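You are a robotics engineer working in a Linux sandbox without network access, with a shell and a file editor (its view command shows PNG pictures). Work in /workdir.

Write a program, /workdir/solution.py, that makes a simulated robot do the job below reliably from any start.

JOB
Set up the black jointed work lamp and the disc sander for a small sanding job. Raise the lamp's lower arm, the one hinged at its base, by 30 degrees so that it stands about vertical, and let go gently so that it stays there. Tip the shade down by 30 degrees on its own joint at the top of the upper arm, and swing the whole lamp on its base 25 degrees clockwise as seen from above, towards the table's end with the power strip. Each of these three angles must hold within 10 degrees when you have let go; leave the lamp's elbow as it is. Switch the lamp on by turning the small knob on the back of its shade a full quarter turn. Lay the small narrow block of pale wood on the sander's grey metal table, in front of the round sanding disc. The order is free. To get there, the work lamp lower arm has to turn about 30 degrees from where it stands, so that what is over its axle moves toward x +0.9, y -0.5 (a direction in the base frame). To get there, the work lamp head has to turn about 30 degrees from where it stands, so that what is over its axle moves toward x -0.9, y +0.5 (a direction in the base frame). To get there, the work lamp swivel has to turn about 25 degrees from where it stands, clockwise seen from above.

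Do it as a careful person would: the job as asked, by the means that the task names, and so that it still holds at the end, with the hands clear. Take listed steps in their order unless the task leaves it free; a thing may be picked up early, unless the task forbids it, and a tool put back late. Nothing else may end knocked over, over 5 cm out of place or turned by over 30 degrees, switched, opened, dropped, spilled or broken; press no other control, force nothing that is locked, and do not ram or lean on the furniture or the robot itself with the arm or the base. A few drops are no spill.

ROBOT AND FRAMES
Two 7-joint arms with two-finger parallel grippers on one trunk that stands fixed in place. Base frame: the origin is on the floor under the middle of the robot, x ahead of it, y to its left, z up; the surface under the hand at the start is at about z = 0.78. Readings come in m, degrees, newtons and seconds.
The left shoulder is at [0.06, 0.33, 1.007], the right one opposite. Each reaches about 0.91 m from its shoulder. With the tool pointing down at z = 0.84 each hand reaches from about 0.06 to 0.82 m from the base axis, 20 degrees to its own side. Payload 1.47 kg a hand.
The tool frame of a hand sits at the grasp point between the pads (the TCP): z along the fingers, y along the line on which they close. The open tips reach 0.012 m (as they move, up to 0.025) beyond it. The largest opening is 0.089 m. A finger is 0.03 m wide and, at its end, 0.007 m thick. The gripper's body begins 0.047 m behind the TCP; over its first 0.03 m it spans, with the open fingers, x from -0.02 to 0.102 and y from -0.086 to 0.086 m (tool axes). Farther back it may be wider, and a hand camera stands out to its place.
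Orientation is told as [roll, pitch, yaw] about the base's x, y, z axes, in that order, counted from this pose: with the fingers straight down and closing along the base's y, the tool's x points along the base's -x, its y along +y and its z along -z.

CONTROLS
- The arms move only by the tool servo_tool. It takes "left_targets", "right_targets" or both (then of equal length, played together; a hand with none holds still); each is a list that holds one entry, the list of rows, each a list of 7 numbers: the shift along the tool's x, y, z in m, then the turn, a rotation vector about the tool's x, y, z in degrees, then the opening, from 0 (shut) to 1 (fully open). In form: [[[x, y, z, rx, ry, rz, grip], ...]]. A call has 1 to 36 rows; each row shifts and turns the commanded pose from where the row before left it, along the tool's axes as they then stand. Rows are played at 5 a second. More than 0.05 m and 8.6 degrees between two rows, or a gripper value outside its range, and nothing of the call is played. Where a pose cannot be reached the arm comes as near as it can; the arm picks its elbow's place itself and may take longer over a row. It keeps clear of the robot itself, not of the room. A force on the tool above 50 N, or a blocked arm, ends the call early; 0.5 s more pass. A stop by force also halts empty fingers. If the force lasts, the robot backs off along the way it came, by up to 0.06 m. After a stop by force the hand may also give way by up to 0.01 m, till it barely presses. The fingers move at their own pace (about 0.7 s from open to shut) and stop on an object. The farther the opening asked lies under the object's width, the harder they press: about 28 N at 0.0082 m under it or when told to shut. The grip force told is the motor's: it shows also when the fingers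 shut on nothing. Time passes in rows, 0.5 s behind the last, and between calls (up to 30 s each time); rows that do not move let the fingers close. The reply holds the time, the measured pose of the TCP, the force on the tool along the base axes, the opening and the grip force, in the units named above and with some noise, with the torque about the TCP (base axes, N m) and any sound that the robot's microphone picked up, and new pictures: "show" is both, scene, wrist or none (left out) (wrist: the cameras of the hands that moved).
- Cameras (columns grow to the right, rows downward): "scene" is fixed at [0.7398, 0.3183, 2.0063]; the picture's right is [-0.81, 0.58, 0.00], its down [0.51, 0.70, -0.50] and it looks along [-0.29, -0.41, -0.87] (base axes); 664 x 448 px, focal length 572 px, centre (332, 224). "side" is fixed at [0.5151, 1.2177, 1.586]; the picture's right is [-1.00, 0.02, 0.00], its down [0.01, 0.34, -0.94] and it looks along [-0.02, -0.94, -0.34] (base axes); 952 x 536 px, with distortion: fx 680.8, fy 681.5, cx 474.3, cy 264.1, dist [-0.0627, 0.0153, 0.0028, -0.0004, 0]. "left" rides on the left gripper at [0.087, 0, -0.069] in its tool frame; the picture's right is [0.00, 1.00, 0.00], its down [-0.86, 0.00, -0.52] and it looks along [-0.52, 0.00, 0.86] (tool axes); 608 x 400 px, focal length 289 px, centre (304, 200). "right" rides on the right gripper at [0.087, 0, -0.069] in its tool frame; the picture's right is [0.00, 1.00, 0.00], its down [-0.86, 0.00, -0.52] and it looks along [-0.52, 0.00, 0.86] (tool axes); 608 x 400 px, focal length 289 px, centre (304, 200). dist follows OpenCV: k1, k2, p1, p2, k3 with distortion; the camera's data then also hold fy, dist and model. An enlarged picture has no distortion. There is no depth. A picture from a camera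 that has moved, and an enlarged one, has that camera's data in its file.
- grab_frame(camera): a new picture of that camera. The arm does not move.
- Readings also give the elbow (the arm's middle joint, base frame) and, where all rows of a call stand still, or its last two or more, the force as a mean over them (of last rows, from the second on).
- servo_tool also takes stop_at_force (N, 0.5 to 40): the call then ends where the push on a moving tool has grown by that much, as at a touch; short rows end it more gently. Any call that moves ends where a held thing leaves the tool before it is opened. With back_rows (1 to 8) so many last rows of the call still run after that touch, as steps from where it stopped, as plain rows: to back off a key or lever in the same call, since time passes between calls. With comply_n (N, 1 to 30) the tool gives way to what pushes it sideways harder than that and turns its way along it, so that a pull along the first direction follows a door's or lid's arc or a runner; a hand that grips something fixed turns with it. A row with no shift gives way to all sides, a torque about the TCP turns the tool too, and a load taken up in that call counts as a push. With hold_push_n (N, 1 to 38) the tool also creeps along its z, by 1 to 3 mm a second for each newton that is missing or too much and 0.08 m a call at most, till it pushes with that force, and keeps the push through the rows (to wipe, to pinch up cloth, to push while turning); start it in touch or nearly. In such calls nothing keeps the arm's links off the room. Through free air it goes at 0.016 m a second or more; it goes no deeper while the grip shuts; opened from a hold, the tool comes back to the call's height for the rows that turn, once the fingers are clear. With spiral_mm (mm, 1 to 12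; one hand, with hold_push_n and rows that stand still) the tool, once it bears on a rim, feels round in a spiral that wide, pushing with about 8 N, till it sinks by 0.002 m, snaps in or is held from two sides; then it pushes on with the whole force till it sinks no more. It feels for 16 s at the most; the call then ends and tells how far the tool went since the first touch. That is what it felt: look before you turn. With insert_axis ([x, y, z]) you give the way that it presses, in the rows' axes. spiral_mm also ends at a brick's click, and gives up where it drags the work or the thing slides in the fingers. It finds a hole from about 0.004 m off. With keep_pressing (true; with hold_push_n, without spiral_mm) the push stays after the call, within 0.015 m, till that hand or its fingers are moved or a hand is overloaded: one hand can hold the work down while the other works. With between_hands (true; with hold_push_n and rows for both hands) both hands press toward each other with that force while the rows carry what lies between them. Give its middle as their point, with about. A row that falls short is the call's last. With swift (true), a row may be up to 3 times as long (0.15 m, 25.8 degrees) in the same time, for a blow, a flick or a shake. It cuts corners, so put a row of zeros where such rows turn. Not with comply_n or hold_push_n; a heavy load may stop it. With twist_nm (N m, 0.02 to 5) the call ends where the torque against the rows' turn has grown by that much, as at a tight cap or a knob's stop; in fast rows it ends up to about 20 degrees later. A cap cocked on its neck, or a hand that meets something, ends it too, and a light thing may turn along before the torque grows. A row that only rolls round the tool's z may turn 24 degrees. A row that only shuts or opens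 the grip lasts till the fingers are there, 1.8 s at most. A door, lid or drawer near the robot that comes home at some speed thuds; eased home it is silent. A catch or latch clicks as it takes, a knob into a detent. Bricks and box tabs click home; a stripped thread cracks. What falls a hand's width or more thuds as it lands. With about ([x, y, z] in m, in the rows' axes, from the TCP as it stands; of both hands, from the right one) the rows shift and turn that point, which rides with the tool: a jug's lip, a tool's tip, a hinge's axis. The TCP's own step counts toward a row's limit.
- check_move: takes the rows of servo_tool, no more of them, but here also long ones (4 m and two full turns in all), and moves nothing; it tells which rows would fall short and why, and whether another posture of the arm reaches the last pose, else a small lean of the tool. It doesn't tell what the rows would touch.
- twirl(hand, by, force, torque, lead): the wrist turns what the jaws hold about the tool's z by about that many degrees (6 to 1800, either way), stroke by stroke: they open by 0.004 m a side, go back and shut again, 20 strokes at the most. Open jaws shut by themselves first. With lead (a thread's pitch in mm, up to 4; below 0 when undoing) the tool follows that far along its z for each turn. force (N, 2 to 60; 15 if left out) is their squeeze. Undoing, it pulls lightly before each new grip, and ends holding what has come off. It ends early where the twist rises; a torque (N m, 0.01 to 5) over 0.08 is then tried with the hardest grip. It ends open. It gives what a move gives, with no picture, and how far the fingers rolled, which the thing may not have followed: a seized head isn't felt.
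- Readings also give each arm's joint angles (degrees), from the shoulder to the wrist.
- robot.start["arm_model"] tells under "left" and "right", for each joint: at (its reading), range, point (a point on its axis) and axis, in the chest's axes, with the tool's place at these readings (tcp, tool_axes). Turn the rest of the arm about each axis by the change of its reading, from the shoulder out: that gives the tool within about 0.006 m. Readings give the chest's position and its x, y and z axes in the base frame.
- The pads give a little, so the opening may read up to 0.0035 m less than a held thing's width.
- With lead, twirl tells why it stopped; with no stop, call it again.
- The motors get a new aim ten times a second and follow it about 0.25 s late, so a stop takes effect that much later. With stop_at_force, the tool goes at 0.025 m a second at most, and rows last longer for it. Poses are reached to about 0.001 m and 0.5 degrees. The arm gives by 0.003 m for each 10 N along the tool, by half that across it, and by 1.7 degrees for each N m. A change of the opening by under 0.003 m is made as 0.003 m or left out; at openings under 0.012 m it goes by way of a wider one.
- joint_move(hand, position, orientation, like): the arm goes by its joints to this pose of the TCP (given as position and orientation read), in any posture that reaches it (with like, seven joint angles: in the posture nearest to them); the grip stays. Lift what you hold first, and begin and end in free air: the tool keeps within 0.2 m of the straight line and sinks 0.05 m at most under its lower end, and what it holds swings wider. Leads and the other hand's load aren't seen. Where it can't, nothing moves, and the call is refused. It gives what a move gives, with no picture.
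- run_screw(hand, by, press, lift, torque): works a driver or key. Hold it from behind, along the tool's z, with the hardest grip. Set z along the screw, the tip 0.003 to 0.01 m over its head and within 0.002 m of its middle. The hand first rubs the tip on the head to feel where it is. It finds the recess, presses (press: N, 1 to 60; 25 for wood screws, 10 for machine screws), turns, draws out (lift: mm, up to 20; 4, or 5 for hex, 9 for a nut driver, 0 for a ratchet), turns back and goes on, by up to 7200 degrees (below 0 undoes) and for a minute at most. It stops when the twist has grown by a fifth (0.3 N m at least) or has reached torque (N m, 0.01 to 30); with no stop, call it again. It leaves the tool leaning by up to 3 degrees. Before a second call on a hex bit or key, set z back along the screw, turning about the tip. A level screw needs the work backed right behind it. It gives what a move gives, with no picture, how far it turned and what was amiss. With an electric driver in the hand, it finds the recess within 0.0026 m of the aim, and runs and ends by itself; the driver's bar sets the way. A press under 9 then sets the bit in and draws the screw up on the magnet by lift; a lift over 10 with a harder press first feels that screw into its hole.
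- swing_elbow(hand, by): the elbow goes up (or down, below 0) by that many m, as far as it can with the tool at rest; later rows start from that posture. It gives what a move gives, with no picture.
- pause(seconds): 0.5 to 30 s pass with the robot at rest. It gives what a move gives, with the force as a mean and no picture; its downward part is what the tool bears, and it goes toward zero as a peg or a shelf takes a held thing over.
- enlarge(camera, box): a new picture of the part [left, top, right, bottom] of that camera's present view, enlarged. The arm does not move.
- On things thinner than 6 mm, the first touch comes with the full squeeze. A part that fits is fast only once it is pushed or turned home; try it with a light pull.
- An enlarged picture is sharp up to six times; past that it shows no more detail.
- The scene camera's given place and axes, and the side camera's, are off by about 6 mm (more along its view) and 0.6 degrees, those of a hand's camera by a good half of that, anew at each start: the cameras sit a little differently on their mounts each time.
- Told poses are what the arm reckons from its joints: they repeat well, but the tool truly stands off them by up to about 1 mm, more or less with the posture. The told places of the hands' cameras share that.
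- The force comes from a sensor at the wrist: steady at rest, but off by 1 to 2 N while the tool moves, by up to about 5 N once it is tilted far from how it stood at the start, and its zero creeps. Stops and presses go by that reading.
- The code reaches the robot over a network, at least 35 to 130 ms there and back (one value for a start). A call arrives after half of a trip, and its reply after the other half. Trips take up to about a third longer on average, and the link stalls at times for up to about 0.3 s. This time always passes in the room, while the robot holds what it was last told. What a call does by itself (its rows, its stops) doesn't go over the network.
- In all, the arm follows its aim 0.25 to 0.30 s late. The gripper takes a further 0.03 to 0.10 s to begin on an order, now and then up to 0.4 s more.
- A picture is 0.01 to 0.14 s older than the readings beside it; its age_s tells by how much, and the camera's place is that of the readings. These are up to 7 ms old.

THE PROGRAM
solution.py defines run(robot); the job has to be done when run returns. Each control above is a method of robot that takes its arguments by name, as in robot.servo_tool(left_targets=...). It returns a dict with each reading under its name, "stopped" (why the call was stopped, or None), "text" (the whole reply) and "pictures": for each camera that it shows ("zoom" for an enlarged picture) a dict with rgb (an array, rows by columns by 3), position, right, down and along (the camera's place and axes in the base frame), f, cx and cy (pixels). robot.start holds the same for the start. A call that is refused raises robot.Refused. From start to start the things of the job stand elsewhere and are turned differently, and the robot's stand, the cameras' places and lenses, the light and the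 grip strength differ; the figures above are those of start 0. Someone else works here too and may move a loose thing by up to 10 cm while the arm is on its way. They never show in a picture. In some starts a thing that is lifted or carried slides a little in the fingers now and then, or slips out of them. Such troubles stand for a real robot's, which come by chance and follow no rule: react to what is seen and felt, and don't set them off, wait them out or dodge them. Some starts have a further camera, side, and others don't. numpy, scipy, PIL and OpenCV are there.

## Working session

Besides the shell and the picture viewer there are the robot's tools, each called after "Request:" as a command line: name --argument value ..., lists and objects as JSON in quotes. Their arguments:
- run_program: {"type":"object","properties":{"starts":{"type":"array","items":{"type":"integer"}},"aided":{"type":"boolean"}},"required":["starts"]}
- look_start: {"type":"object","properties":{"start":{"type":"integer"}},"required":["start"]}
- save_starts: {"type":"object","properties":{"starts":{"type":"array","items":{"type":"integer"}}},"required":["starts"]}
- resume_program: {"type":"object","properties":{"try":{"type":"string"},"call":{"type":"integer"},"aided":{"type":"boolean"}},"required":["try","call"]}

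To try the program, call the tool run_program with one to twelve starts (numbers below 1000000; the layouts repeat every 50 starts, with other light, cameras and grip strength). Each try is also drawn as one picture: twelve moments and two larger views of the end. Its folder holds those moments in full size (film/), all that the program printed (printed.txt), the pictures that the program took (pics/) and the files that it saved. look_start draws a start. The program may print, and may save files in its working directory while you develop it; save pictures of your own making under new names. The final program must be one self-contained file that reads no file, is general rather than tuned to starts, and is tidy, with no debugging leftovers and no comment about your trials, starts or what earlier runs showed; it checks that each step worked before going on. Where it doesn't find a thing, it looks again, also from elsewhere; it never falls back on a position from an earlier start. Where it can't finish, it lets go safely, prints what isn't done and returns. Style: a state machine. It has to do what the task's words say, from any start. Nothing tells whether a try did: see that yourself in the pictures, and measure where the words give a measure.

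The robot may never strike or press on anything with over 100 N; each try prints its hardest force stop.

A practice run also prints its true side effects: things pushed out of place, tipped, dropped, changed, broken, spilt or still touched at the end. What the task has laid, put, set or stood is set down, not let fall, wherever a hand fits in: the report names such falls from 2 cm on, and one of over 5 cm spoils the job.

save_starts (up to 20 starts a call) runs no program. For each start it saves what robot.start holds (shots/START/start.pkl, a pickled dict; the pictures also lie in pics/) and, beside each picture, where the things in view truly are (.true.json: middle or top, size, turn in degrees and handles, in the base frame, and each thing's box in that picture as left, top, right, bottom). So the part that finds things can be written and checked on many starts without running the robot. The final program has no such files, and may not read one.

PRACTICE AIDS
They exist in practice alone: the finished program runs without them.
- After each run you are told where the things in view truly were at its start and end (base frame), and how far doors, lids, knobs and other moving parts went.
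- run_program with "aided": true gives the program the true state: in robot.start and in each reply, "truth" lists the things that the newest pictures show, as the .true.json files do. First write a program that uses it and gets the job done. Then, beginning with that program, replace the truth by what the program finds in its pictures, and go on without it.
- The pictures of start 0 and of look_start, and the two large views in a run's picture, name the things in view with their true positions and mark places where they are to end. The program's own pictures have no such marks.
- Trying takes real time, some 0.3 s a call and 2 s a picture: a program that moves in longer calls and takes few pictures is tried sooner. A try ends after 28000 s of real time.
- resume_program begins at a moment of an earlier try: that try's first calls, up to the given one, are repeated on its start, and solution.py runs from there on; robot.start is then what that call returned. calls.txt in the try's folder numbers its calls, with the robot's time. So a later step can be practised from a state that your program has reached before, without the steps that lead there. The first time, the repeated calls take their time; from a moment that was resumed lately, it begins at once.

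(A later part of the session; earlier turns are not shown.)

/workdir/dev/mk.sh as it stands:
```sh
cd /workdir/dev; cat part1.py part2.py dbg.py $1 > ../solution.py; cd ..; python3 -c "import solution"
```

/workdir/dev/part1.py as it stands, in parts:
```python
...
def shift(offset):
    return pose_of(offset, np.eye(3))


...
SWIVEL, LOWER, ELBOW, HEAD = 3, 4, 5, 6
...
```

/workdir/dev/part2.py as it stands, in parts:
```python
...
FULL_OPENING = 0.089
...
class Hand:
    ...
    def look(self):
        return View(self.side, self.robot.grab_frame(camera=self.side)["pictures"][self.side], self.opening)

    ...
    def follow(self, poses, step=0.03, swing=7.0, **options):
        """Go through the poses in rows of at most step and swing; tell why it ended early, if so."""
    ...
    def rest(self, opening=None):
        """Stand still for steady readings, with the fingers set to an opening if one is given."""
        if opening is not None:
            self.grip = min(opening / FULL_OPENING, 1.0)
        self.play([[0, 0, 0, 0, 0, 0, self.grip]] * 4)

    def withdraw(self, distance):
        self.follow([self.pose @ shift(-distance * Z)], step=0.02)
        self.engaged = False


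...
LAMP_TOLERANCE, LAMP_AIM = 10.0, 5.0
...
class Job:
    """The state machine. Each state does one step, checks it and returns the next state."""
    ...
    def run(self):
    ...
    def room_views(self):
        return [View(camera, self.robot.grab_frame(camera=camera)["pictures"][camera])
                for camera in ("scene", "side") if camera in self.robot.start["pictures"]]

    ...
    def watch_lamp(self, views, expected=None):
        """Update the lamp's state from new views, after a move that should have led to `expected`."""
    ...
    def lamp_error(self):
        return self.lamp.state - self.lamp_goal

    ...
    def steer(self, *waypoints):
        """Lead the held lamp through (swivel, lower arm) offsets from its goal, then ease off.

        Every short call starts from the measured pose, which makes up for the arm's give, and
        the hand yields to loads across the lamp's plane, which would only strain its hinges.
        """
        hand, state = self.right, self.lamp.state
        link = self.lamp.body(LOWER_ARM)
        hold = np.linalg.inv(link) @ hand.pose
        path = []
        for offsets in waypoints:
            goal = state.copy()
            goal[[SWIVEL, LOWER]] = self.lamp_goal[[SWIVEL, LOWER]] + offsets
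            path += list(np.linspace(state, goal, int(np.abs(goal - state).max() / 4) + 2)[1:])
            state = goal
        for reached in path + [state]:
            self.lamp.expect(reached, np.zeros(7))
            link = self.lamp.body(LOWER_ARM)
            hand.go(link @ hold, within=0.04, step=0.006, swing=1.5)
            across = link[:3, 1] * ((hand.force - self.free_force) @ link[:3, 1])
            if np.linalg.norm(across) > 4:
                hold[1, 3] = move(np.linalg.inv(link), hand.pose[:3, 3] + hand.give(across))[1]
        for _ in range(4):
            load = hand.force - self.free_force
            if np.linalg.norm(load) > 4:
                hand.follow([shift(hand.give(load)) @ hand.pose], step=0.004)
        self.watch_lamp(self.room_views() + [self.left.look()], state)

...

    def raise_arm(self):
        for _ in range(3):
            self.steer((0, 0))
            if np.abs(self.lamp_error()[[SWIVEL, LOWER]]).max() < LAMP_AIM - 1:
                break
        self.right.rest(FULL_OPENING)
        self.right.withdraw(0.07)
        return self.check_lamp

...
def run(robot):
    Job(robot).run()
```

```bash
cd /workdir; for s in 9 59; do awk '/== swing_lamp/,/== check_lamp/' runs/014_start$s/log.txt | cut -c1-200; done
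```

```text
== swing_lamp
   . se r t 54.0 [ 0.829 -0.165  1.018] F [-15.7, 9.1, -7.8] T [-0.93, -0.31, 0.12] o 0.0339 [  6  73 -27  47 -41 -63  28]  
      TRUE [16.5, -1.3, 0.1, 0.2, 89.5] hand az 41.9 fing az -50.7 x [-0.389  0.336  0.858] off [ 0.     0.01  -0.003] [-0.926 -0.126  1.956]
   . se r t 55.7 [ 0.846 -0.175  1.029] F [-14.3, 11.3, -8.6] T [-0.72, -0.21, 0.26] o 0.0339 [  6  72 -26  46 -42 -58  34]  
      TRUE [14.7, -7.2, 0.1, 0.3, 89.5] hand az 37.8 fing az -53.9 x [-0.301  0.294  0.907] off [ 0.001  0.001 -0.   ] [-0.421 -0.121 -0.224]
   . se r t 57.4 [ 0.861 -0.181  1.036] F [-12.4, 11.8, -8.4] T [-0.67, -0.16, 0.3] o 0.0336 [  6  71 -25  46 -41 -53  36]  
      TRUE [11.3, -11.5, 0.1, 0.3, 89.6] hand az 33.8 fing az -57.2 x [-0.238  0.275  0.932] off [ 0.001 -0.    -0.   ] [-0.027 -0.049  0.029]
   . se r t 58.6 [ 0.865 -0.178  1.036] F [-13.2, 10.8, -8.1] T [-0.77, -0.04, -0.01] o 0.0336 [ 10  67 -26  56 -34 -52  30]  
      TRUE [7.7, -11.6, 0.1, 0.3, 89.6] hand az 29.3 fing az -61.7 x [-0.213  0.29   0.933] off [ 0.001 -0.001  0.   ] [ 0.614  0.262 -0.132]
   . se r t 60.0 [ 0.869 -0.175  1.036] F [-10.0, 8.8, -7.6] T [-0.75, -0.06, 0.1] o 0.0336 [ 13  66 -27  60 -28 -50  25]  
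      TRUE [4.0, -11.6, 0.1, 0.4, 89.6] hand az 26.0 fing az -64.9 x [-0.191  0.305  0.933] off [ 0.001 -0.001  0.   ] [-0.019  0.402 -0.116]
   . se r t 61.2 [ 0.874 -0.172  1.036] F [-9.4, 7.5, -6.4] T [-0.67, 0.1, -0.15] o 0.0336 [ 16  64 -27  64 -21 -48  20]  
      TRUE [0.0, -11.6, 0.1, 0.4, 89.6] hand az 22.0 fing az -69.0 x [-0.171  0.317  0.933] off [ 0.001 -0.001 -0.   ] [ 0.276  0.401 -0.116]
   . se r t 62.5 [ 0.878 -0.17   1.036] F [-9.4, 5.7, -6.9] T [-0.6, 0.22, -0.16] o 0.0336 [ 20  65 -32  66 -14 -46  18]  
      TRUE [-3.4, -11.6, 0.2, 0.4, 89.6] hand az 18.5 fing az -72.5 x [-0.154  0.325  0.933] off [ 0.001 -0.002  0.   ] [ 0.032  0.077 -0.156]
   . se r t 63.5 [ 0.878 -0.169  1.036] F [-10.4, 3.6, -6.8] T [-0.55, 0.37, -0.18] o 0.0336 [ 20  65 -32  66 -14 -46  18]  
      TRUE [-3.7, -11.6, 0.2, 0.4, 89.6] hand az 18.4 fing az -72.6 x [-0.154  0.325  0.933] off [ 0.001 -0.002  0.   ] [ 0.125  0.112 -0.151]
   . se r t 64.6 [ 0.878 -0.169  1.036] F [-3.9, 1.5, -4.0] T [-0.53, 0.36, -0.07] o 0.0336 [ 20  65 -32  65 -13 -46  18]  
   . se r t 65.4 [ 0.878 -0.169  1.036] F [-1.8, -2.5, -3.8] T [-0.57, 0.28, -0.02] o 0.0336 [ 21  65 -32  65 -13 -46  18]  
   . se r t 66.2 [ 0.878 -0.169  1.036] F [-2.0, -3.5, -1.8] T [-0.5, 0.33, -0.01] o 0.0336 [ 20  66 -32  65 -12 -46  17]  
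   . se r t 67.1 [ 0.879 -0.169  1.036] F [-1.6, -3.0, 2.4] T [-0.49, 0.19, -0.4] o 0.0336 [ 20  66 -32  65 -12 -47  17]  
  lamp [  0.919  -0.239   0.782  -3.158 -10.969  -0.636   0.941] sup 0.84 knob [0.744 0.122 1.373] TRUE [-3.7, -11.6, 0.2, 0.5, 89.6] [0.745, 0.121, 1.372]
== tip_shade
   . se l t 71.3 [0.611 0.136 1.347] F [-0.5, -0.3, 0.7] T [0.1, -0.04, 0.07] o 0.0 [106 -21 -78  81  14  56 -41]  
   . se l t 79.1 [0.642 0.088 1.252] F [-3.0, 2.6, -0.6] T [0.08, -0.04, 0.08] o 0.0 [116 -22 -86  94  14  39 -45]  
   . se l t 80.9 [0.601 0.15  1.301] F [-0.1, -0.5, -0.1] T [0.03, -0.06, 0.04] o 0.0 [ 92 -26 -66  94  12  48 -43]  
   . se l t 82.9 [0.601 0.15  1.301] F [-0.3, -0.8, -0.2] T [0.05, -0.07, 0.07] o 0.0889 [ 92 -26 -66  94  12  48 -43]  
  lamp [  0.919  -0.239   0.782  -3.356 -10.873  -0.689  29.811] sup 0.82 knob [0.751 0.115 1.306] TRUE [-3.8, -11.5, 0.3, 29.4, 89.7] [0.751, 0.114, 1.304]
== raise_arm
   . se r t 85.8 [ 0.881 -0.168  1.035] F [-9.7, 8.5, -1.0] T [-1.0, 0.03, -0.12] o 0.0353 [ 19  66 -30  63 -16 -45  21]  
      TRUE [-5.4, -11.5, 0.3, 29.4, 89.7] hand az 19.2 fing az -71.6 x [-0.141  0.286  0.948] off [0.001 0.014 0.   ] [-1.185  0.017  0.951]
   . se r t 87.5 [ 0.893 -0.183  1.041] F [-7.2, 16.8, -3.4] T [-0.67, 0.06, 0.15] o 0.0353 [ 14  66 -26  58 -20 -42  27]  
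      TRUE [-6.6, -16.7, 0.3, 29.5, 89.7] hand az 18.8 fing az -71.6 x [-0.106  0.206  0.973] off [ 0.001  0.008 -0.002] [-0.768 -0.353 -0.689]
   . se r t 89.3 [ 0.905 -0.203  1.047] F [-7.3, 16.2, -3.8] T [-0.58, 0.24, -0.05] o 0.0333 [ 11  67 -24  53 -25 -38  32]  
      TRUE [-7.9, -22.8, 0.3, 29.5, 89.7] hand az 17.6 fing az -72.6 x [-0.068  0.164  0.984] off [ 0.001 -0.003  0.001] [ 0.418  0.017 -0.225]
   . se r t 90.6 [ 0.912 -0.215  1.049] F [-11.7, 12.4, -3.5] T [-0.58, 0.2, 0.01] o 0.0333 [  6  69 -19  47 -33 -35  40]  
      TRUE [-8.6, -26.4, 0.3, 29.5, 89.7] hand az 17.9 fing az -72.1 x [-0.03   0.111  0.993] off [ 0.001 -0.003  0.001] [ 0.145  0.166 -0.275]
   . se r t 92.0 [ 0.921 -0.223  1.05 ] F [0.6, 15.3, -2.8] T [-0.69, 0.14, 0.05] o 0.0325 [  0  73 -10  35 -48 -29  50]  
      TRUE [-17.0, -28.7, 0.4, 29.5, 89.8] hand az 18.2 fing az -71.8 x [0.001 0.071 0.997] off [ 0.001  0.    -0.002] [-0.007  0.213  0.533]
   . se r t 93.0 [ 0.922 -0.224  1.05 ] F [-14.0, 11.9, -4.4] T [-0.85, 0.12, -0.06] o 0.0325 [ -1  74  -6  32 -52 -27  51]  
      TRUE [-18.8, -29.0, 0.4, 29.6, 89.8] hand az 18.1 fing az -71.9 x [0.005 0.068 0.998] off [ 0.001 -0.002  0.001] [0.087 0.332 0.275]
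   . se r t 94.3 [ 0.923 -0.224  1.05 ] F [8.6, 5.9, 0.1] T [-0.83, -0.16, 0.18] o 0.0325 [  1  73 -12  35 -44 -29  49]  
   . se r t 95.1 [ 0.923 -0.224  1.05 ] F [1.8, 2.5, 0.4] T [-0.78, 0.21, -0.17] o 0.0325 [  1  73 -13  36 -44 -29  49]  
   . se r t 95.9 [ 0.923 -0.224  1.05 ] F [-12.2, -0.3, 0.0] T [-0.78, 0.0, 0.01] o 0.0325 [  2  74 -16  34 -44 -29  52]  
   . se r t 96.7 [ 0.923 -0.224  1.05 ] F [1.5, -1.1, 2.7] T [-0.8, 0.11, -0.14] o 0.0325 [  3  74 -18  35 -41 -30  51]  
  lamp [  0.918  -0.239   0.782 -18.642 -28.774   0.217  30.103] sup 0.77 knob [ 0.899 -0.006  1.398] TRUE [-19.3, -29.0, 0.4, 29.6, 89.8] [0.899, -0.008, 1.398]
   . se r t 99.6 [ 0.923 -0.223  1.051] F [-8.5, -0.5, 2.0] T [-0.86, 0.22, -0.43] o 0.0329 [-14  79  45  38 -74 -17  24]  
      TRUE [-18.0, -29.0, 0.4, 29.7, 89.8] hand az 20.6 fing az -69.4 x [-0.006  0.062  0.998] off [-0.001 -0.    -0.001] [ 0.611  0.161 -0.045]
   . se r t 101.2 [ 0.921 -0.223  1.051] F [11.2, 1.0, 5.7] T [-0.81, -0.2, 0.02] o 0.0329 [-23  90  83  50 -73  -5 -16]  
      TRUE [-13.4, -29.0, 0.4, 29.7, 89.8] hand az 25.4 fing az -64.6 x [-0.023  0.055  0.998] off [-0.001  0.001 -0.001] [-0.25  -0.629 -0.022]
   . se r t 102.5 [ 0.92  -0.223  1.052] F [-4.8, 0.3, 6.2] T [-1.06, -0.05, -0.3] o 0.0329 [-25  94  94  53 -69   2 -30]  
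      TRUE [-10.9, -29.0, 0.4, 29.8, 89.8] hand az 28.7 fing az -61.3 x [-0.012  0.062  0.998] off [-0.001  0.001  0.002] [0.339 0.317 0.102]
   . se r t 103.8 [ 0.92  -0.222  1.052] F [-6.6, 0.3, 5.7] T [-0.93, 0.0, -0.43] o 0.0333 [-24  98 104  53 -64   9 -44]  
      TRUE [-8.5, -29.0, 0.4, 29.8, 89.8] hand az 33.1 fing az -56.9 x [-0.023  0.053  0.998] off [-0.001  0.001  0.001] [-0.129 -0.273  0.033]
   . se r t 104.8 [ 0.92  -0.222  1.052] F [-10.4, -0.3, 6.0] T [-0.6, -0.08, -0.14] o 0.0333 [-24  98 104  53 -63   9 -45]  
      TRUE [-8.5, -29.0, 0.4, 29.8, 89.8] hand az 33.3 fing az -56.7 x [-0.023  0.053  0.998] off [-0.001  0.001  0.001] [-0.329 -0.256  0.031]
   . se r t 105.7 [ 0.92  -0.222  1.052] F [-6.1, -0.3, 4.3] T [-0.73, -0.11, -0.2] o 0.0329 [-24  98 104  53 -63   9 -45]  
   . se r t 106.5 [ 0.92  -0.222  1.052] F [-2.2, -0.8, 4.4] T [-0.71, -0.51, 0.18] o 0.0329 [-24  98 104  53 -64   9 -44]  
  lamp [  0.918  -0.24    0.782  -7.931 -29.144   1.18   29.644] sup 0.72 knob [ 0.855 -0.013  1.398] TRUE [-8.5, -29.0, 0.4, 29.8, 89.8] [0.855, -0.015, 1.397]
   . se r t 109.1 [ 0.92  -0.222  1.051] F [-3.2, -1.2, 4.4] T [-0.91, -0.33, -0.12] o 0.0333 [-24  99 107  53 -61  13 -49]  
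      TRUE [-6.4, -29.0, 0.4, 29.9, 89.8] hand az 35.4 fing az -54.6 x [-0.021  0.055  0.998] off [ 0. -0. -0.] [ 0.268  0.242 -0.044]
   . se r t 110.2 [ 0.919 -0.221  1.051] F [-0.7, -0.1, 4.5] T [-0.89, -0.17, -0.26] o 0.0333 [-24 100 110  52 -59  17 -54]  
      TRUE [-3.9, -29.0, 0.4, 29.9, 89.8] hand az 38.0 fing az -52.0 x [-0.025  0.054  0.998] off [ 0.  0. -0.] [ 0.145  0.155 -0.013]
   . se r t 111.1 [ 0.919 -0.221  1.051] F [-1.6, 0.0, 4.1] T [-0.86, -0.2, -0.28] o 0.0333 [-24 100 111  52 -59  17 -54]  
      TRUE [-3.9, -29.0, 0.5, 29.9, 89.8] hand az 38.0 fing az -52.0 x [-0.025  0.054  0.998] off [ 0.  0. -0.] [ 0.146  0.132 -0.008]
  lamp [  0.918  -0.24    0.782  -3.472 -28.683   0.36   30.415] sup 0.73 knob [ 0.837 -0.019  1.397] TRUE [-3.9, -29.0, 0.5, 29.9, 89.8] [0.838, -0.02, 1.397]
   . se r t 114.8 [ 0.919 -0.223  1.05 ] F [-0.3, -1.1, 1.8] T [-0.17, 0.23, 0.06] o 0.0889 [-24 100 112  52 -57  18 -55]  
   . se r t 116.4 [ 0.865 -0.266  1.05 ] F [-0.4, -1.3, 2.1] T [-0.2, 0.25, 0.06] o 0.0889 [-42 103 104  75 -66  14 -42]  
== check_lamp
== swing_lamp
   . se r t 54.6 [ 0.829 -0.163  1.018] F [-10.0, 10.6, -8.4] T [-0.88, -0.7, 0.15] o 0.0338 [  7  73 -27  48 -41 -63  28]  
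      TRUE [16.4, -1.3, 0.0, 0.1, 88.6] hand az 41.5 fing az -51.1 x [-0.382  0.33   0.863] off [ 0.001  0.009 -0.003] [-0.766 -0.257  1.476]
   . se r t 56.4 [ 0.845 -0.172  1.028] F [-13.0, 12.7, -9.9] T [-0.52, -0.44, 0.29] o 0.0338 [  6  72 -26  47 -41 -58  33]  
      TRUE [14.8, -6.6, 0.0, 0.1, 88.7] hand az 37.8 fing az -53.9 x [-0.302  0.296  0.906] off [0.001 0.003 0.   ] [-0.679 -0.281 -0.053]
   . se r t 58.0 [ 0.861 -0.18   1.036] F [-11.6, 12.9, -9.2] T [-0.57, -0.47, 0.23] o 0.0334 [  6  71 -25  48 -40 -53  36]  
      TRUE [11.6, -11.5, 0.0, 0.1, 88.7] hand az 33.4 fing az -57.6 x [-0.232  0.273  0.934] off [ 0.    -0.001 -0.   ] [ 0.08   0.049 -0.221]
   . se r t 59.3 [ 0.866 -0.177  1.036] F [-13.5, 11.4, -8.8] T [-0.67, -0.42, 0.1] o 0.0334 [ 10  67 -26  56 -34 -52  30]  
      TRUE [7.7, -11.6, 0.1, 0.2, 88.7] hand az 29.3 fing az -61.6 x [-0.21   0.293  0.933] off [ 0.    -0.002 -0.   ] [ 0.22   0.359 -0.082]
   . se r t 60.7 [ 0.87  -0.174  1.036] F [-9.9, 9.1, -6.7] T [-0.63, -0.35, 0.15] o 0.0334 [ 13  66 -27  61 -28 -50  25]  
      TRUE [4.2, -11.6, 0.1, 0.2, 88.8] hand az 25.7 fing az -65.3 x [-0.193  0.304  0.933] off [ 0.    -0.002 -0.   ] [ 0.161  0.145 -0.108]
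   . se r t 62.0 [ 0.874 -0.171  1.036] F [-5.7, 7.3, -6.0] T [-0.28, -0.21, 0.09] o 0.0334 [ 16  64 -28  64 -21 -48  20]  
      TRUE [0.4, -11.6, 0.1, 0.2, 88.8] hand az 21.9 fing az -69.1 x [-0.172  0.316  0.933] off [ 0.001 -0.002  0.   ] [ 0.155  0.181 -0.104]
   . se r t 63.4 [ 0.878 -0.169  1.036] F [-6.3, 4.7, -5.5] T [-0.5, -0.19, 0.08] o 0.0334 [ 21  65 -31  66 -13 -46  17]  
      TRUE [-3.3, -11.6, 0.1, 0.2, 88.8] hand az 18.1 fing az -72.9 x [-0.152  0.327  0.933] off [ 0.001 -0.002  0.   ] [ 0.17   0.11  -0.113]
   . se r t 64.3 [ 0.879 -0.169  1.036] F [-4.8, 3.8, -5.2] T [-0.54, -0.09, -0.04] o 0.0334 [ 21  65 -31  66 -13 -46  17]  
      TRUE [-3.4, -11.6, 0.1, 0.2, 88.8] hand az 18.0 fing az -73.0 x [-0.151  0.327  0.933] off [ 0.001 -0.002  0.   ] [ 0.263  0.145 -0.108]
   . se r t 65.3 [ 0.879 -0.168  1.036] F [-4.4, 1.1, -3.0] T [-0.26, -0.17, -0.16] o 0.0334 [ 21  65 -31  66 -13 -46  17]  
   . se r t 66.2 [ 0.879 -0.168  1.036] F [-0.6, 0.1, -3.3] T [-0.38, -0.08, 0.37] o 0.0334 [ 21  65 -31  66 -13 -46  17]  
  lamp [  0.917  -0.238   0.781  -3.276 -11.565  -0.147   0.492] sup 0.80 knob [0.745 0.12  1.375] TRUE [-3.4, -11.6, 0.1, 0.3, 88.9] [0.744, 0.12, 1.373]
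== tip_shade
   . se l t 70.6 [0.612 0.134 1.348] F [-0.2, -0.3, 0.3] T [-0.05, -0.09, -0.1] o 0.0 [107 -21 -79  80  12  56 -40]  
   . se l t 78.3 [0.644 0.092 1.255] F [-5.3, 6.5, 0.3] T [-0.12, -0.06, -0.17] o 0.0 [116 -23 -87  93  13  40 -43]  
   . se l t 80.1 [0.603 0.152 1.303] F [-0.2, 0.3, -0.1] T [-0.1, -0.12, -0.11] o 0.0 [ 94 -26 -67  93  11  49 -42]  
   . se l t 82.1 [0.603 0.152 1.303] F [-0.4, -0.1, -0.1] T [-0.09, -0.14, -0.07] o 0.0889 [ 94 -26 -67  94  11  49 -42]  
  lamp [  0.917  -0.238   0.782  -3.295 -11.461  -0.337  28.762] sup 0.80 knob [0.751 0.113 1.31 ] TRUE [-3.5, -11.7, 0.2, 28.4, 89.1] [0.75, 0.113, 1.308]
== raise_arm
   . se r t 85.1 [ 0.881 -0.167  1.036] F [-9.0, 9.4, -10.5] T [-1.07, -0.22, -0.1] o 0.035 [ 19  64 -30  65 -16 -44  20]  
      TRUE [-5.1, -11.7, 0.2, 28.4, 89.2] hand az 18.4 fing az -72.1 x [-0.124  0.297  0.947] off [0.    0.013 0.   ] [-0.698 -0.007  1.259]
   . se r t 87.0 [ 0.894 -0.186  1.044] F [-6.3, 14.5, -10.4] T [-0.66, -0.14, 0.05] o 0.035 [ 14  65 -26  59 -21 -41  27]  
      TRUE [-5.6, -17.8, 0.2, 28.4, 89.2] hand az 18.2 fing az -72.0 x [-0.086  0.21   0.974] off [-0.     0.004 -0.002] [-0.417 -0.344 -0.937]
   . se r t 88.3 [ 0.901 -0.198  1.047] F [-0.2, 18.2, -10.5] T [-0.77, -0.24, 0.2] o 0.0338 [ 11  65 -23  56 -26 -38  32]  
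      TRUE [-5.6, -21.3, 0.3, 28.5, 89.2] hand az 18.1 fing az -71.9 x [-0.053  0.18   0.982] off [-0.     0.004 -0.001] [-0.343 -0.044  0.269]
   . se r t 89.8 [ 0.91  -0.214  1.05 ] F [-5.2, 15.0, -8.9] T [-0.5, -0.15, 0.16] o 0.0334 [  7  67 -19  50 -33 -35  39]  
      TRUE [-5.6, -26.4, 0.3, 28.5, 89.2] hand az 17.7 fing az -72.1 x [-0.017  0.117  0.993] off [-0.    -0.003  0.002] [ 0.072 -0.122 -0.351]
   . se r t 91.1 [ 0.917 -0.225  1.051] F [-11.0, 12.8, -7.9] T [-0.46, -0.09, 0.15] o 0.0334 [  2  69 -12  43 -43 -30  47]  
      TRUE [-5.9, -29.8, 0.3, 28.5, 89.3] hand az 17.8 fing az -72.0 x [0.02  0.069 0.997] off [-0.001 -0.002  0.001] [ 0.077  0.099 -0.199]
   . se r t 92.1 [ 0.918 -0.226  1.052] F [-6.0, 9.6, -6.1] T [-0.5, 0.15, 0.06] o 0.0334 [  2  69 -12  43 -43 -30  47]  
      TRUE [-6.1, -29.8, 0.3, 28.5, 89.3] hand az 17.6 fing az -72.2 x [0.02  0.065 0.998] off [-0.001 -0.002  0.001] [ 0.277  0.009 -0.38 ]
   . se r t 93.2 [ 0.918 -0.226  1.052] F [-3.6, 4.6, -4.0] T [-0.34, 0.0, 0.26] o 0.0334 [  3  69 -13  44 -41 -31  46]  
   . se r t 94.1 [ 0.918 -0.226  1.052] F [-3.6, 2.7, -0.8] T [-0.47, -0.03, 0.27] o 0.0334 [  3  68 -14  44 -40 -31  45]  
   . se r t 94.9 [ 0.918 -0.226  1.052] F [2.3, 1.8, 1.5] T [-0.22, -0.23, 0.08] o 0.0334 [  3  68 -14  45 -38 -31  44]  
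  lamp [  0.917  -0.239   0.782  -6.366 -29.937   0.421  28.544] sup 0.75 knob [ 0.854 -0.024  1.406] TRUE [-6.6, -29.9, 0.3, 28.5, 89.3] [0.852, -0.025, 1.404]
   . se r t 98.5 [ 0.918 -0.229  1.048] F [-0.5, -0.2, 0.5] T [0.03, 0.07, 0.04] o 0.0889 [  4  68 -15  46 -36 -32  44]  
   . se r t 99.9 [ 0.851 -0.248  1.051] F [-0.7, -0.1, 0.4] T [0.03, 0.05, 0.02] o 0.0889 [ 14  52 -26  81 -26 -48  36]  
== check_lamp
```

```bash
cd /workdir; cp dev/part2.py dev/part2_v2.py; cp dev/part1.py dev/part1_v2.py; python3 - <<'EOF'
p='dev/part2.py'; s=open(p).read()
old=s[s.index("    def raise_arm(self):"):s.index("        self.right.rest(FULL_OPENING)\n        self.right.withdraw(0.07)")]
new='''    def raise_arm(self):
        """Raise the arm in stages: the nearer it is to upright, the less hold there is on the swivel."""
        for short in (8, 2, 2, 2):
            self.steer((1, short))
            if np.abs(self.lamp_error()[[SWIVEL, LOWER]]).max() < LAMP_AIM - 1:
                break
'''
s=s.replace(old,new); open(p,'w').write(s)
EOF
cat > dev/x2.py <<'EOF'

def dev_main(r):
    job = Job(r)
    def stop(): return None
    job.make_room = stop
    job.run()
EOF
sh dev/mk.sh x2.py
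```

```text
(no output)
```

Request:
run_program --starts '[9,109,159,55]' --aided true

```text
start 9: the program ran to its end; ended at 123 s after 90 calls; force stops 0; side effects: none; picture: runs/015_start9/film.png
truly, at the start (base frame, m): work lamp lower arm middle [0.828, -0.176, 0.997], turned to 0.0 degrees (shut -35.0, open 10.0); work lamp head middle [0.521, 0.006, 1.24], turned to 0.0 degrees (shut -40.0, open 40.0); work lamp swivel middle [0.915, -0.24, 0.824], turned to 22.0 degrees (shut -46.0, open 40.0); work lamp switch middle [0.52, 0.072, 1.29], turned to 0.0 degrees (shut 0.0, open 90.0); wood scrap middle [0.51, -0.3, 0.793], turned -83.0 degrees; disc sander table middle [0.484, 0.098, 0.859], turned to 0.0 degrees (shut 0.0, open 22.0); work lamp upper arm middle [0.666, -0.083, 1.224], turned to 0.0 degrees (shut -40.0, open 15.0); power strip switch middle [0.465, 0.478, 0.838], turned to 36.0 degrees (shut 0.0, open 36.0); disc sander disc middle [0.553, 0.11, 0.913], turned to 0.0 degrees (shut 0.0, open 360.0)
truly, at the end (base frame, m): work lamp lower arm middle [0.913, -0.219, 1.028], turned to -27.1 degrees (shut -35.0, open 10.0); work lamp head middle [0.809, -0.055, 1.347], turned to 30.0 degrees (shut -40.0, open 40.0); work lamp swivel middle [0.915, -0.24, 0.824], turned to -5.7 degrees (shut -46.0, open 40.0); work lamp switch middle [0.839, 0.006, 1.394], turned to 89.8 degrees (shut 0.0, open 90.0); wood scrap middle [0.51, -0.3, 0.793], turned -83.0 degrees; disc sander table middle [0.484, 0.098, 0.859], turned to 0.0 degrees (shut 0.0, open 22.0); disc sander disc middle [0.553, 0.11, 0.913], turned to 0.0 degrees (shut 0.0, open 360.0); work lamp upper arm middle [0.876, -0.165, 1.314], turned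 to 0.5 degrees (shut -40.0, open 15.0)
truly, parts that move: work lamp lower arm turns from -35 (shut) to 10 (open) degrees: 0 at the start, -27.1 to 0 on the way, -27.1 at the end; work lamp head turns from -40 (shut) to 40 (open) degrees: 0 at the start, 0 to 30 on the way, 30 at the end; work lamp swivel turns from -46 (shut) to 40 (open) degrees: 22 at the start, -12.2 to 22 on the way, -5.7 at the end; work lamp switch turns from 0 (shut) to 90 (open) degrees: 0 at the start, 0 to 89.8 on the way, 89.8 at the end; disc sander table turns from 0 (shut) to 22 (open) degrees: 0 at the start, 0 to 0 on the way, 0 at the end; work lamp upper arm turns from -40 (shut) to 15 (open) degrees: 0 at the start, 0 to 0.5 on the way, 0.5 at the end; power strip switch turns from 0 (shut) to 36 (open) degrees: 36 at the start, 36 to 36 on the way, 36 at the end; disc sander disc turns from 0 (shut) to 360 (open) degrees: 0 at the start, 0 to 0 on the way, 0 at the end
Not done: lay the block on the sander's table

start 109: the program ran to its end; ended at 120 s after 87 calls; force stops 0; side effects: none; picture: runs/015_start109/film.png
truly, at the start (base frame, m): work lamp lower arm middle [0.828, -0.176, 0.997], turned to 0.0 degrees (shut -35.0, open 10.0); work lamp head middle [0.521, 0.006, 1.24], turned to 0.0 degrees (shut -40.0, open 40.0); work lamp swivel middle [0.915, -0.24, 0.824], turned to 22.0 degrees (shut -46.0, open 40.0); work lamp switch middle [0.52, 0.072, 1.29], turned to 0.0 degrees (shut 0.0, open 90.0); wood scrap middle [0.51, -0.3, 0.793], turned -83.0 degrees; disc sander table middle [0.484, 0.098, 0.859], turned to 0.0 degrees (shut 0.0, open 22.0); work lamp upper arm middle [0.666, -0.083, 1.224], turned to 0.0 degrees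 (shut -40.0, open 15.0); power strip switch middle [0.465, 0.478, 0.838], turned to 36.0 degrees (shut 0.0, open 36.0); disc sander disc middle [0.553, 0.11, 0.913], turned to 0.0 degrees (shut 0.0, open 360.0)
truly, at the end (base frame, m): work lamp lower arm middle [0.913, -0.219, 1.028], turned to -27.2 degrees (shut -35.0, open 10.0); work lamp head middle [0.812, -0.054, 1.351], turned to 28.2 degrees (shut -40.0, open 40.0); work lamp swivel middle [0.915, -0.24, 0.824], turned to -6.4 degrees (shut -46.0, open 40.0); work lamp switch middle [0.843, 0.005, 1.4], turned to 89.6 degrees (shut 0.0, open 90.0); wood scrap middle [0.51, -0.3, 0.793], turned -83.0 degrees; disc sander table middle [0.484, 0.098, 0.859], turned to 0.0 degrees (shut 0.0, open 22.0); disc sander disc middle [0.553, 0.11, 0.913], turned to 0.0 degrees (shut 0.0, open 360.0); work lamp upper arm middle [0.877, -0.166, 1.314], turned to 0.4 degrees (shut -40.0, open 15.0)
truly, parts that move: work lamp lower arm turns from -35 (shut) to 10 (open) degrees: 0 at the start, -27.2 to 0 on the way, -27.2 at the end; work lamp head turns from -40 (shut) to 40 (open) degrees: 0 at the start, 0 to 28.2 on the way, 28.2 at the end; work lamp swivel turns from -46 (shut) to 40 (open) degrees: 22 at the start, -11.9 to 22 on the way, -6.4 at the end; work lamp switch turns from 0 (shut) to 90 (open) degrees: 0 at the start, 0 to 89.6 on the way, 89.6 at the end; disc sander table turns from 0 (shut) to 22 (open) degrees: 0 at the start, 0 to 0 on the way, 0 at the end; work lamp upper arm turns from -40 (shut) to 15 (open) degrees: 0 at the start, 0 to 0.4 on the way, 0.4 at the end; power strip switch turns from 0 (shut) to 36 (open) degrees: 36 at the start, 36 to 36 on the way, 36 at the end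; disc sander disc turns from 0 (shut) to 360 (open) degrees: 0 at the start, 0 to 0 on the way, 0 at the end
Not done: lay the block on the sander's table

start 159: the program ran to its end; ended at 119 s after 87 calls; force stops 0; side effects: none; picture: runs/015_start159/film.png
truly, at the start (base frame, m): work lamp lower arm middle [0.828, -0.176, 0.997], turned to 0.0 degrees (shut -35.0, open 10.0); work lamp head middle [0.521, 0.006, 1.24], turned to 0.0 degrees (shut -40.0, open 40.0); work lamp swivel middle [0.915, -0.24, 0.824], turned to 22.0 degrees (shut -46.0, open 40.0); work lamp switch middle [0.52, 0.072, 1.29], turned to 0.0 degrees (shut 0.0, open 90.0); wood scrap middle [0.51, -0.3, 0.793], turned -83.0 degrees; disc sander table middle [0.484, 0.098, 0.859], turned to 0.0 degrees (shut 0.0, open 22.0); work lamp upper arm middle [0.666, -0.083, 1.224], turned to 0.0 degrees (shut -40.0, open 15.0); power strip switch middle [0.465, 0.478, 0.838], turned to 36.0 degrees (shut 0.0, open 36.0); disc sander disc middle [0.553, 0.11, 0.913], turned to 0.0 degrees (shut 0.0, open 360.0)
truly, at the end (base frame, m): work lamp lower arm middle [0.914, -0.22, 1.028], turned to -27.4 degrees (shut -35.0, open 10.0); work lamp head middle [0.812, -0.056, 1.351], turned to 28.6 degrees (shut -40.0, open 40.0); work lamp swivel middle [0.915, -0.24, 0.824], turned to -6.2 degrees (shut -46.0, open 40.0); work lamp switch middle [0.843, 0.003, 1.4], turned to 89.7 degrees (shut 0.0, open 90.0); wood scrap middle [0.51, -0.3, 0.793], turned -83.0 degrees; disc sander table middle [0.484, 0.098, 0.859], turned to 0.0 degrees (shut 0.0, open 22.0); disc sander disc middle [0.553, 0.11, 0.913], turned to 0.0 degrees (shut 0.0, open 360.0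); work lamp upper arm middle [0.878, -0.168, 1.315], turned to 0.4 degrees (shut -40.0, open 15.0)
truly, parts that move: work lamp lower arm turns from -35 (shut) to 10 (open) degrees: 0 at the start, -27.4 to 0 on the way, -27.4 at the end; work lamp head turns from -40 (shut) to 40 (open) degrees: 0 at the start, 0 to 28.6 on the way, 28.6 at the end; work lamp swivel turns from -46 (shut) to 40 (open) degrees: 22 at the start, -14.6 to 22 on the way, -6.2 at the end; work lamp switch turns from 0 (shut) to 90 (open) degrees: 0 at the start, 0 to 89.7 on the way, 89.7 at the end; disc sander table turns from 0 (shut) to 22 (open) degrees: 0 at the start, 0 to 0 on the way, 0 at the end; work lamp upper arm turns from -40 (shut) to 15 (open) degrees: 0 at the start, 0 to 0.4 on the way, 0.4 at the end; power strip switch turns from 0 (shut) to 36 (open) degrees: 36 at the start, 36 to 36 on the way, 36 at the end; disc sander disc turns from 0 (shut) to 360 (open) degrees: 0 at the start, 0 to 0 on the way, 0 at the end
Not done: lay the block on the sander's table

start 55: the program ran to its end; ended at 112 s after 79 calls; force stops 0; side effects: none; picture: runs/015_start55/film.png
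truly, at the start (base frame, m): work lamp lower arm middle [0.778, -0.026, 0.997], turned to 0.0 degrees (shut -35.0, open 10.0); work lamp head middle [0.471, 0.156, 1.24], turned to 0.0 degrees (shut -40.0, open 40.0); work lamp swivel middle [0.865, -0.09, 0.824], turned to 22.0 degrees (shut -46.0, open 40.0); work lamp switch middle [0.47, 0.222, 1.29], turned to 0.0 degrees (shut 0.0, open 90.0); wood scrap middle [0.534, -0.434, 0.793], turned -97.0 degrees; disc sander table middle [0.434, 0.248, 0.859], turned to 0.0 degrees (shut 0.0, open 22.0); disc sander disc middle [0.503, 0.26, 0.913], turned to 0.0 degrees (shut 0.0, open 360.0); work lamp upper arm middle [0.616, 0.067, 1.224], turned to 0.0 degrees (shut -40.0, open 15.0); belt cleaning block middle [0.4, -0.248, 0.8], turned -180.0 degrees
truly, at the end (base frame, m): work lamp lower arm middle [0.863, -0.069, 1.028], turned to -27.1 degrees (shut -35.0, open 10.0); work lamp head middle [0.759, 0.093, 1.347], turned to 30.4 degrees (shut -40.0, open 40.0); work lamp swivel middle [0.865, -0.09, 0.824], turned to -5.4 degrees (shut -46.0, open 40.0); work lamp switch middle [0.788, 0.154, 1.394], turned to 89.8 degrees (shut 0.0, open 90.0); wood scrap middle [0.534, -0.434, 0.793], turned -97.0 degrees; disc sander table middle [0.434, 0.248, 0.859], turned to 0.0 degrees (shut 0.0, open 22.0); disc sander disc middle [0.503, 0.26, 0.913], turned to 0.0 degrees (shut 0.0, open 360.0); work lamp upper arm middle [0.826, -0.017, 1.314], turned to 0.3 degrees (shut -40.0, open 15.0)
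truly, parts that move: work lamp lower arm turns from -35 (shut) to 10 (open) degrees: 0 at the start, -27.1 to 0 on the way, -27.1 at the end; work lamp head turns from -40 (shut) to 40 (open) degrees: 0 at the start, -0.1 to 30.4 on the way, 30.4 at the end; work lamp swivel turns from -46 (shut) to 40 (open) degrees: 22 at the start, -5.4 to 22 on the way, -5.4 at the end; work lamp switch turns from 0 (shut) to 90 (open) degrees: 0 at the start, 0 to 89.8 on the way, 89.8 at the end; disc sander table turns from 0 (shut) to 22 (open) degrees: 0 at the start, 0 to 0 on the way, 0 at the end; disc sander disc turns from 0 (shut) to 360 (open) degrees: 0 at the start, 0 to 0 on the way, 0 at the end; work lamp upper arm turns from -40 (shut) to 15 (open) degrees: 0 at the start, 0 to 0.3 on the way, 0.3 at the end; disc sander switch turns from 0 (shut) to 36 (open) degrees: -0 at the start, -0 to -0 on the way, -0 at the end
Not done: lay the block on the sander's table
```

```bash
cd /workdir; for s in 9 159; do awk '/== raise_arm/,/== make_room/' runs/015_start$s/log.txt | cut -c1-150; done
```

```text
== raise_arm
   . se r t 84.8 [ 0.882 -0.168  1.034] F [-8.9, 8.3, -0.8] T [-1.08, 0.0, -0.1] o 0.0347 [ 18  66 -29  63 -17 -45  20]  
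   . se r t 86.5 [ 0.892 -0.182  1.039] F [-5.8, 17.4, -2.9] T [-0.8, 0.06, 0.07] o 0.0353 [ 14  67 -26  58 -21 -43  27]  
   . se r t 87.9 [ 0.904 -0.201  1.046] F [-8.9, 14.9, -3.0] T [-0.48, 0.26, 0.03] o 0.0333 [  9  68 -22  51 -29 -39  34]  
   . se r t 88.7 [ 0.904 -0.201  1.046] F [-6.9, 10.5, -2.0] T [-0.5, 0.1, 0.15] o 0.0336 [  9  68 -22  51 -28 -39  34]  
   . se r t 89.7 [ 0.904 -0.201  1.046] F [-0.2, 4.6, 1.5] T [-0.46, 0.24, 0.36] o 0.0336 [  9  68 -22  51 -27 -39  33]  
   . se r t 90.6 [ 0.904 -0.201  1.046] F [-4.7, 2.1, 1.2] T [-0.4, 0.23, 0.12] o 0.0336 [ 10  68 -23  51 -26 -39  33]  
   . se r t 91.4 [ 0.904 -0.201  1.046] F [-0.9, 1.9, -0.2] T [-0.39, 0.11, 0.05] o 0.0336 [ 10  68 -23  52 -26 -39  32]  
   . se r t 92.2 [ 0.904 -0.201  1.046] F [-0.4, 1.0, 0.2] T [-0.25, 0.3, -0.16] o 0.0336 [ 10  68 -23  52 -26 -39  32]  
  lamp [  0.918  -0.239   0.782  -6.899 -21.725   0.137  30.03 ] sup 0.76 knob [0.819 0.044 1.367] TRUE [-7.5, -22.1, 0.4, 29.6, 89.7] [0.819, 0.042, 
   . se r t 95.1 [ 0.906 -0.2    1.045] F [-7.5, 10.4, -4.8] T [-1.01, 0.07, -0.03] o 0.0339 [  6  70 -19  45 -36 -37  40]  
   . se r t 97.8 [ 0.912 -0.209  1.047] F [-3.4, 17.3, -1.6] T [-1.0, 0.23, -0.28] o 0.0343 [-21  78  60  57 -48 -18 -19]  
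   . se r t 98.9 [ 0.917 -0.216  1.049] F [-8.8, 14.6, -1.8] T [-0.71, 0.13, -0.01] o 0.0329 [-21  81  64  54 -51 -16 -20]  
   . se r t 100.1 [ 0.917 -0.216  1.049] F [-3.3, 7.9, -0.4] T [-0.87, 0.0, 0.11] o 0.0329 [-20  80  61  54 -49 -18 -20]  
   . se r t 101.2 [ 0.917 -0.216  1.049] F [2.9, 3.6, -1.3] T [-0.6, -0.02, 0.18] o 0.0329 [-20  79  60  54 -48 -18 -19]  
   . se r t 102.0 [ 0.917 -0.216  1.049] F [-7.2, 1.6, 2.4] T [-0.99, 0.07, 0.06] o 0.0329 [-20  79  59  54 -48 -18 -19]  
   . se r t 103.0 [ 0.918 -0.216  1.049] F [4.2, 1.3, 1.4] T [-0.49, 0.08, 0.09] o 0.0329 [-19  79  59  54 -47 -19 -19]  
  lamp [  0.918  -0.24    0.782 -11.511 -27.015   0.75   29.841] sup 0.72 knob [0.862 0.007 1.39 ] TRUE [-12.2, -27.1, 0.4, 29.8, 89.7] [0.862, 0.006,
   . se r t 105.7 [ 0.918 -0.216  1.049] F [3.9, 2.1, 3.5] T [-0.95, 0.17, -0.2] o 0.0325 [-23  85  74  53 -57 -12 -24]  
   . se r t 107.0 [ 0.916 -0.216  1.049] F [-2.5, 1.0, 2.2] T [-0.9, 0.12, -0.33] o 0.0325 [-25  93  89  55 -61  -4 -36]  
   . se r t 108.2 [ 0.915 -0.216  1.049] F [-3.0, 1.4, 3.4] T [-0.64, -0.02, -0.34] o 0.0325 [-26  97  99  56 -60   3 -46]  
   . se r t 109.0 [ 0.915 -0.216  1.049] F [-5.7, 0.3, 3.3] T [-0.79, -0.15, -0.22] o 0.0325 [-25  97  99  56 -60   3 -47]  
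   . se r t 110.6 [ 0.915 -0.216  1.049] F [-0.1, -3.0, 2.1] T [-0.7, -0.18, -0.09] o 0.0325 [-26  97  99  56 -60   3 -47]  
  lamp [  0.918  -0.24    0.782  -5.338 -26.794   0.512  30.32 ] sup 0.73 knob [0.835 0.    1.389] TRUE [-5.8, -27.1, 0.5, 30.0, 89.8] [0.835, -0.001,
   . se r t 114.8 [ 0.916 -0.214  1.049] F [-1.1, -0.9, 2.0] T [-0.16, 0.27, 0.0] o 0.0886 [-25  97 100  56 -59   4 -47]  
   . se r t 116.3 [ 0.856 -0.252  1.048] F [-1.1, -0.8, 2.0] T [-0.17, 0.26, -0.02] o 0.0886 [-43  89  84  79 -63  -8 -29]  
== check_lamp
   . se r t 118.8 [ 0.75  -0.308  1.131] F [-0.8, 0.1, 1.8] T [-0.13, 0.19, -0.1] o 0.0886 [-70  55  85 105 -53   5 -10]  
   . jo r t 120.7 [ 0.724 -0.314  1.152] F [-1.0, -0.1, 1.8] T [-0.07, 0.2, -0.06] o 0.0886 [-42  16  32 104 -78 -24  46]  
   . jo r t 122.6 [ 0.459 -0.381  1.411] F [-1.2, 0.2, 1.9] T [-0.08, 0.28, -0.11] o 0.0886 [ -16  -24  -19  103 -106  -52  103]  
  lamp [  0.918  -0.24    0.781  -5.289 -26.985   0.758  30.246] sup 0.84 knob [ 0.835 -0.     1.388] TRUE [-5.7, -27.1, 0.5, 30.0, 89.8] [0.835, -0.0
Not done: lay the block on the sander's table
== raise_arm
   . se r t 84.7 [ 0.879 -0.17   1.035] F [-10.5, 10.2, -8.3] T [-1.19, 0.18, 0.13] o 0.0343 [ 19  65 -31  65 -16 -45  21]  
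   . se r t 86.3 [ 0.891 -0.188  1.043] F [-6.4, 14.2, -8.8] T [-0.82, 0.27, 0.27] o 0.0341 [ 14  65 -27  60 -23 -42  29]  
   . se r t 87.7 [ 0.9   -0.201  1.046] F [-8.7, 12.7, -8.3] T [-0.59, 0.18, 0.17] o 0.0337 [ 11  66 -24  56 -27 -39  34]  
   . se r t 88.5 [ 0.9   -0.201  1.046] F [-8.4, 9.7, -6.7] T [-0.72, 0.24, 0.35] o 0.0337 [ 11  65 -24  56 -27 -39  34]  
   . se r t 89.5 [ 0.9   -0.201  1.046] F [-5.3, 3.0, -3.0] T [-0.63, 0.26, 0.39] o 0.0337 [ 12  66 -25  56 -26 -39  33]  
   . se r t 90.5 [ 0.9   -0.201  1.046] F [-2.8, 1.0, 0.4] T [-0.64, 0.16, 0.49] o 0.0337 [ 12  66 -25  56 -25 -39  32]  
   . se r t 91.3 [ 0.9   -0.201  1.046] F [-2.4, -2.6, 5.4] T [-0.43, 0.17, 0.32] o 0.0337 [ 12  66 -25  57 -24 -39  32]  
  lamp [  0.916  -0.239   0.782  -4.512 -21.887   0.259  28.674] sup 0.78 knob [0.805 0.04  1.37 ] TRUE [-4.8, -22.0, 0.3, 28.4, 89.6] [0.806, 0.039, 
   . se r t 94.1 [ 0.902 -0.201  1.046] F [-6.1, 5.1, 3.6] T [-0.95, 0.12, 0.37] o 0.0348 [  9  66 -22  52 -32 -38  38]  
   . se r t 95.5 [ 0.91  -0.211  1.048] F [-5.5, 15.6, 1.6] T [-0.77, 0.28, 0.14] o 0.0343 [  3  71 -15  41 -43 -34  48]  
   . se r t 96.4 [ 0.915 -0.218  1.049] F [-5.0, 14.1, 2.3] T [-0.59, 0.25, 0.37] o 0.0328 [ -1  75  -9  32 -53 -30  53]  
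   . se r t 97.6 [ 0.915 -0.218  1.049] F [8.1, 5.3, 4.6] T [-0.6, 0.2, 0.51] o 0.0332 [  0  74 -12  34 -49 -31  52]  
   . se r t 98.4 [ 0.917 -0.218  1.049] F [-8.3, 0.5, 2.6] T [-0.51, 0.21, 0.22] o 0.0328 [  0  74 -11  34 -49 -30  52]  
   . se r t 99.2 [ 0.917 -0.218  1.049] F [11.9, 0.6, 4.6] T [-0.5, 0.35, 0.22] o 0.0328 [  1  73 -13  35 -48 -31  51]  
   . se r t 100.0 [ 0.918 -0.217  1.049] F [-10.8, -1.6, 1.4] T [-0.46, 0.3, 0.23] o 0.0328 [  0  75 -12  31 -51 -29  54]  
  lamp [  0.916  -0.239   0.782 -13.828 -27.121  -0.165  29.05 ] sup 0.77 knob [0.872 0.006 1.395] TRUE [-14.2, -27.4, 0.3, 28.5, 89.6] [0.872, 0.004,
   . se r t 102.9 [ 0.919 -0.217  1.051] F [-3.7, 0.9, 4.2] T [-0.53, 0.45, -0.09] o 0.0323 [-19  82  60  43 -79 -12  11]  
   . se r t 104.3 [ 0.916 -0.217  1.051] F [14.5, 1.8, 7.6] T [-0.53, 0.29, 0.2] o 0.0323 [-25  92  88  53 -72  -2 -23]  
   . se r t 105.5 [ 0.915 -0.217  1.051] F [-0.2, -0.6, 7.1] T [-0.72, 0.05, -0.07] o 0.0323 [-26  95  97  55 -68   4 -35]  
   . se r t 106.3 [ 0.915 -0.217  1.051] F [-13.0, -2.4, 8.3] T [-0.65, 0.14, -0.21] o 0.0323 [-26  96  98  55 -68   4 -36]  
   . se r t 107.1 [ 0.915 -0.217  1.051] F [-4.4, -2.4, 5.6] T [-0.68, -0.07, -0.07] o 0.0323 [-26  96  97  55 -68   4 -36]  
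  lamp [  0.916  -0.239   0.782  -5.98  -27.519   0.696  28.613] sup 0.75 knob [ 0.839 -0.003  1.395] TRUE [-6.3, -27.4, 0.4, 28.6, 89.7] [0.839, -0.0
   . se r t 110.4 [ 0.916 -0.217  1.048] F [-1.6, -2.0, 2.9] T [-0.21, 0.34, 0.14] o 0.0884 [-25  96  98  55 -67   5 -36]  
   . se r t 112.0 [ 0.857 -0.253  1.05 ] F [-1.5, -1.9, 2.9] T [-0.21, 0.35, 0.12] o 0.0884 [-43  88  82  75 -78  -5 -11]  
== check_lamp
   . se r t 114.3 [ 0.749 -0.307  1.131] F [-1.1, -1.2, 2.2] T [-0.08, 0.21, 0.08] o 0.0884 [-70  62  89 103 -70  11   2]  
   . jo r t 117.0 [ 0.725 -0.302  1.109] F [-0.5, -0.9, 2.0] T [-0.03, 0.22, 0.11] o 0.0884 [-41  19  32 103 -88 -21  53]  
   . jo r t 118.8 [ 0.459 -0.381  1.41 ] F [-1.6, -1.9, 3.1] T [-0.1, 0.43, 0.2] o 0.0884 [ -16  -24  -20  103 -106  -52  103]  
  lamp [  0.916  -0.239   0.782  -5.932 -27.427   0.544  28.638] sup 0.86 knob [ 0.838 -0.003  1.395] TRUE [-6.2, -27.4, 0.4, 28.6, 89.7] [0.839, -0.0
Not done: lay the block on the sander's table
```

```bash
cd /workdir; python3 - <<'EOF'
p='dev/part2.py'; s=open(p).read()
old=s[s.index("            across = link[:3, 1] * ("):s.index("        self.watch_lamp(self.room_views() + [self.left.look()], state)")]
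new='''            across = (hand.force - self.free_force) @ link[:3, 1]
            hold[1, 3] += 0.0002 * (across - np.clip(across, -8, 8))
        for _ in range(3):
            load = hand.force - self.free_force
            load -= link[:3, 1] * (load @ link[:3, 1])
            if np.linalg.norm(load) > 4:
                hand.follow([shift(0.0004 * load) @ hand.pose], step=0.004)
'''
s=s.replace(old,new)
old=s[s.index("    def raise_arm(self):"):s.index("            if np.abs(self.lamp_error()[[SWIVEL, LOWER]]).max() < LAMP_AIM - 1:")]
new='''    def raise_arm(self):
        """Stop just short of upright, where the hand would lose its leverage on the swivel."""
        for _ in range(3):
            self.steer((1, 1.5))
'''
s=s.replace(old,new)
open(p,'w').write(s)
EOF
sh dev/mk.sh x2.py
python3 - <<'EOF'
import json,glob,collections
c=collections.Counter()
for s in range(20):
    for f in glob.glob(f'/workdir/shots/{s}/pics/*scene*.true.json'):
        d=json.load(open(f))
        d=d if isinstance(d,list) else d.get('things',d)
        for x in d:
            if x['name']=='work lamp swivel': c[tuple(round(v,3) for v in x.get('centre',x.get('middle'))[:2])]+=1
print(sorted(c.items()))
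EOF
```

```text
[((0.815, -0.19), 1), ((0.815, -0.14), 2), ((0.865, -0.24), 1), ((0.865, -0.19), 9), ((0.865, -0.14), 3), ((0.865, -0.09), 3), ((0.915, -0.24), 1)]
```

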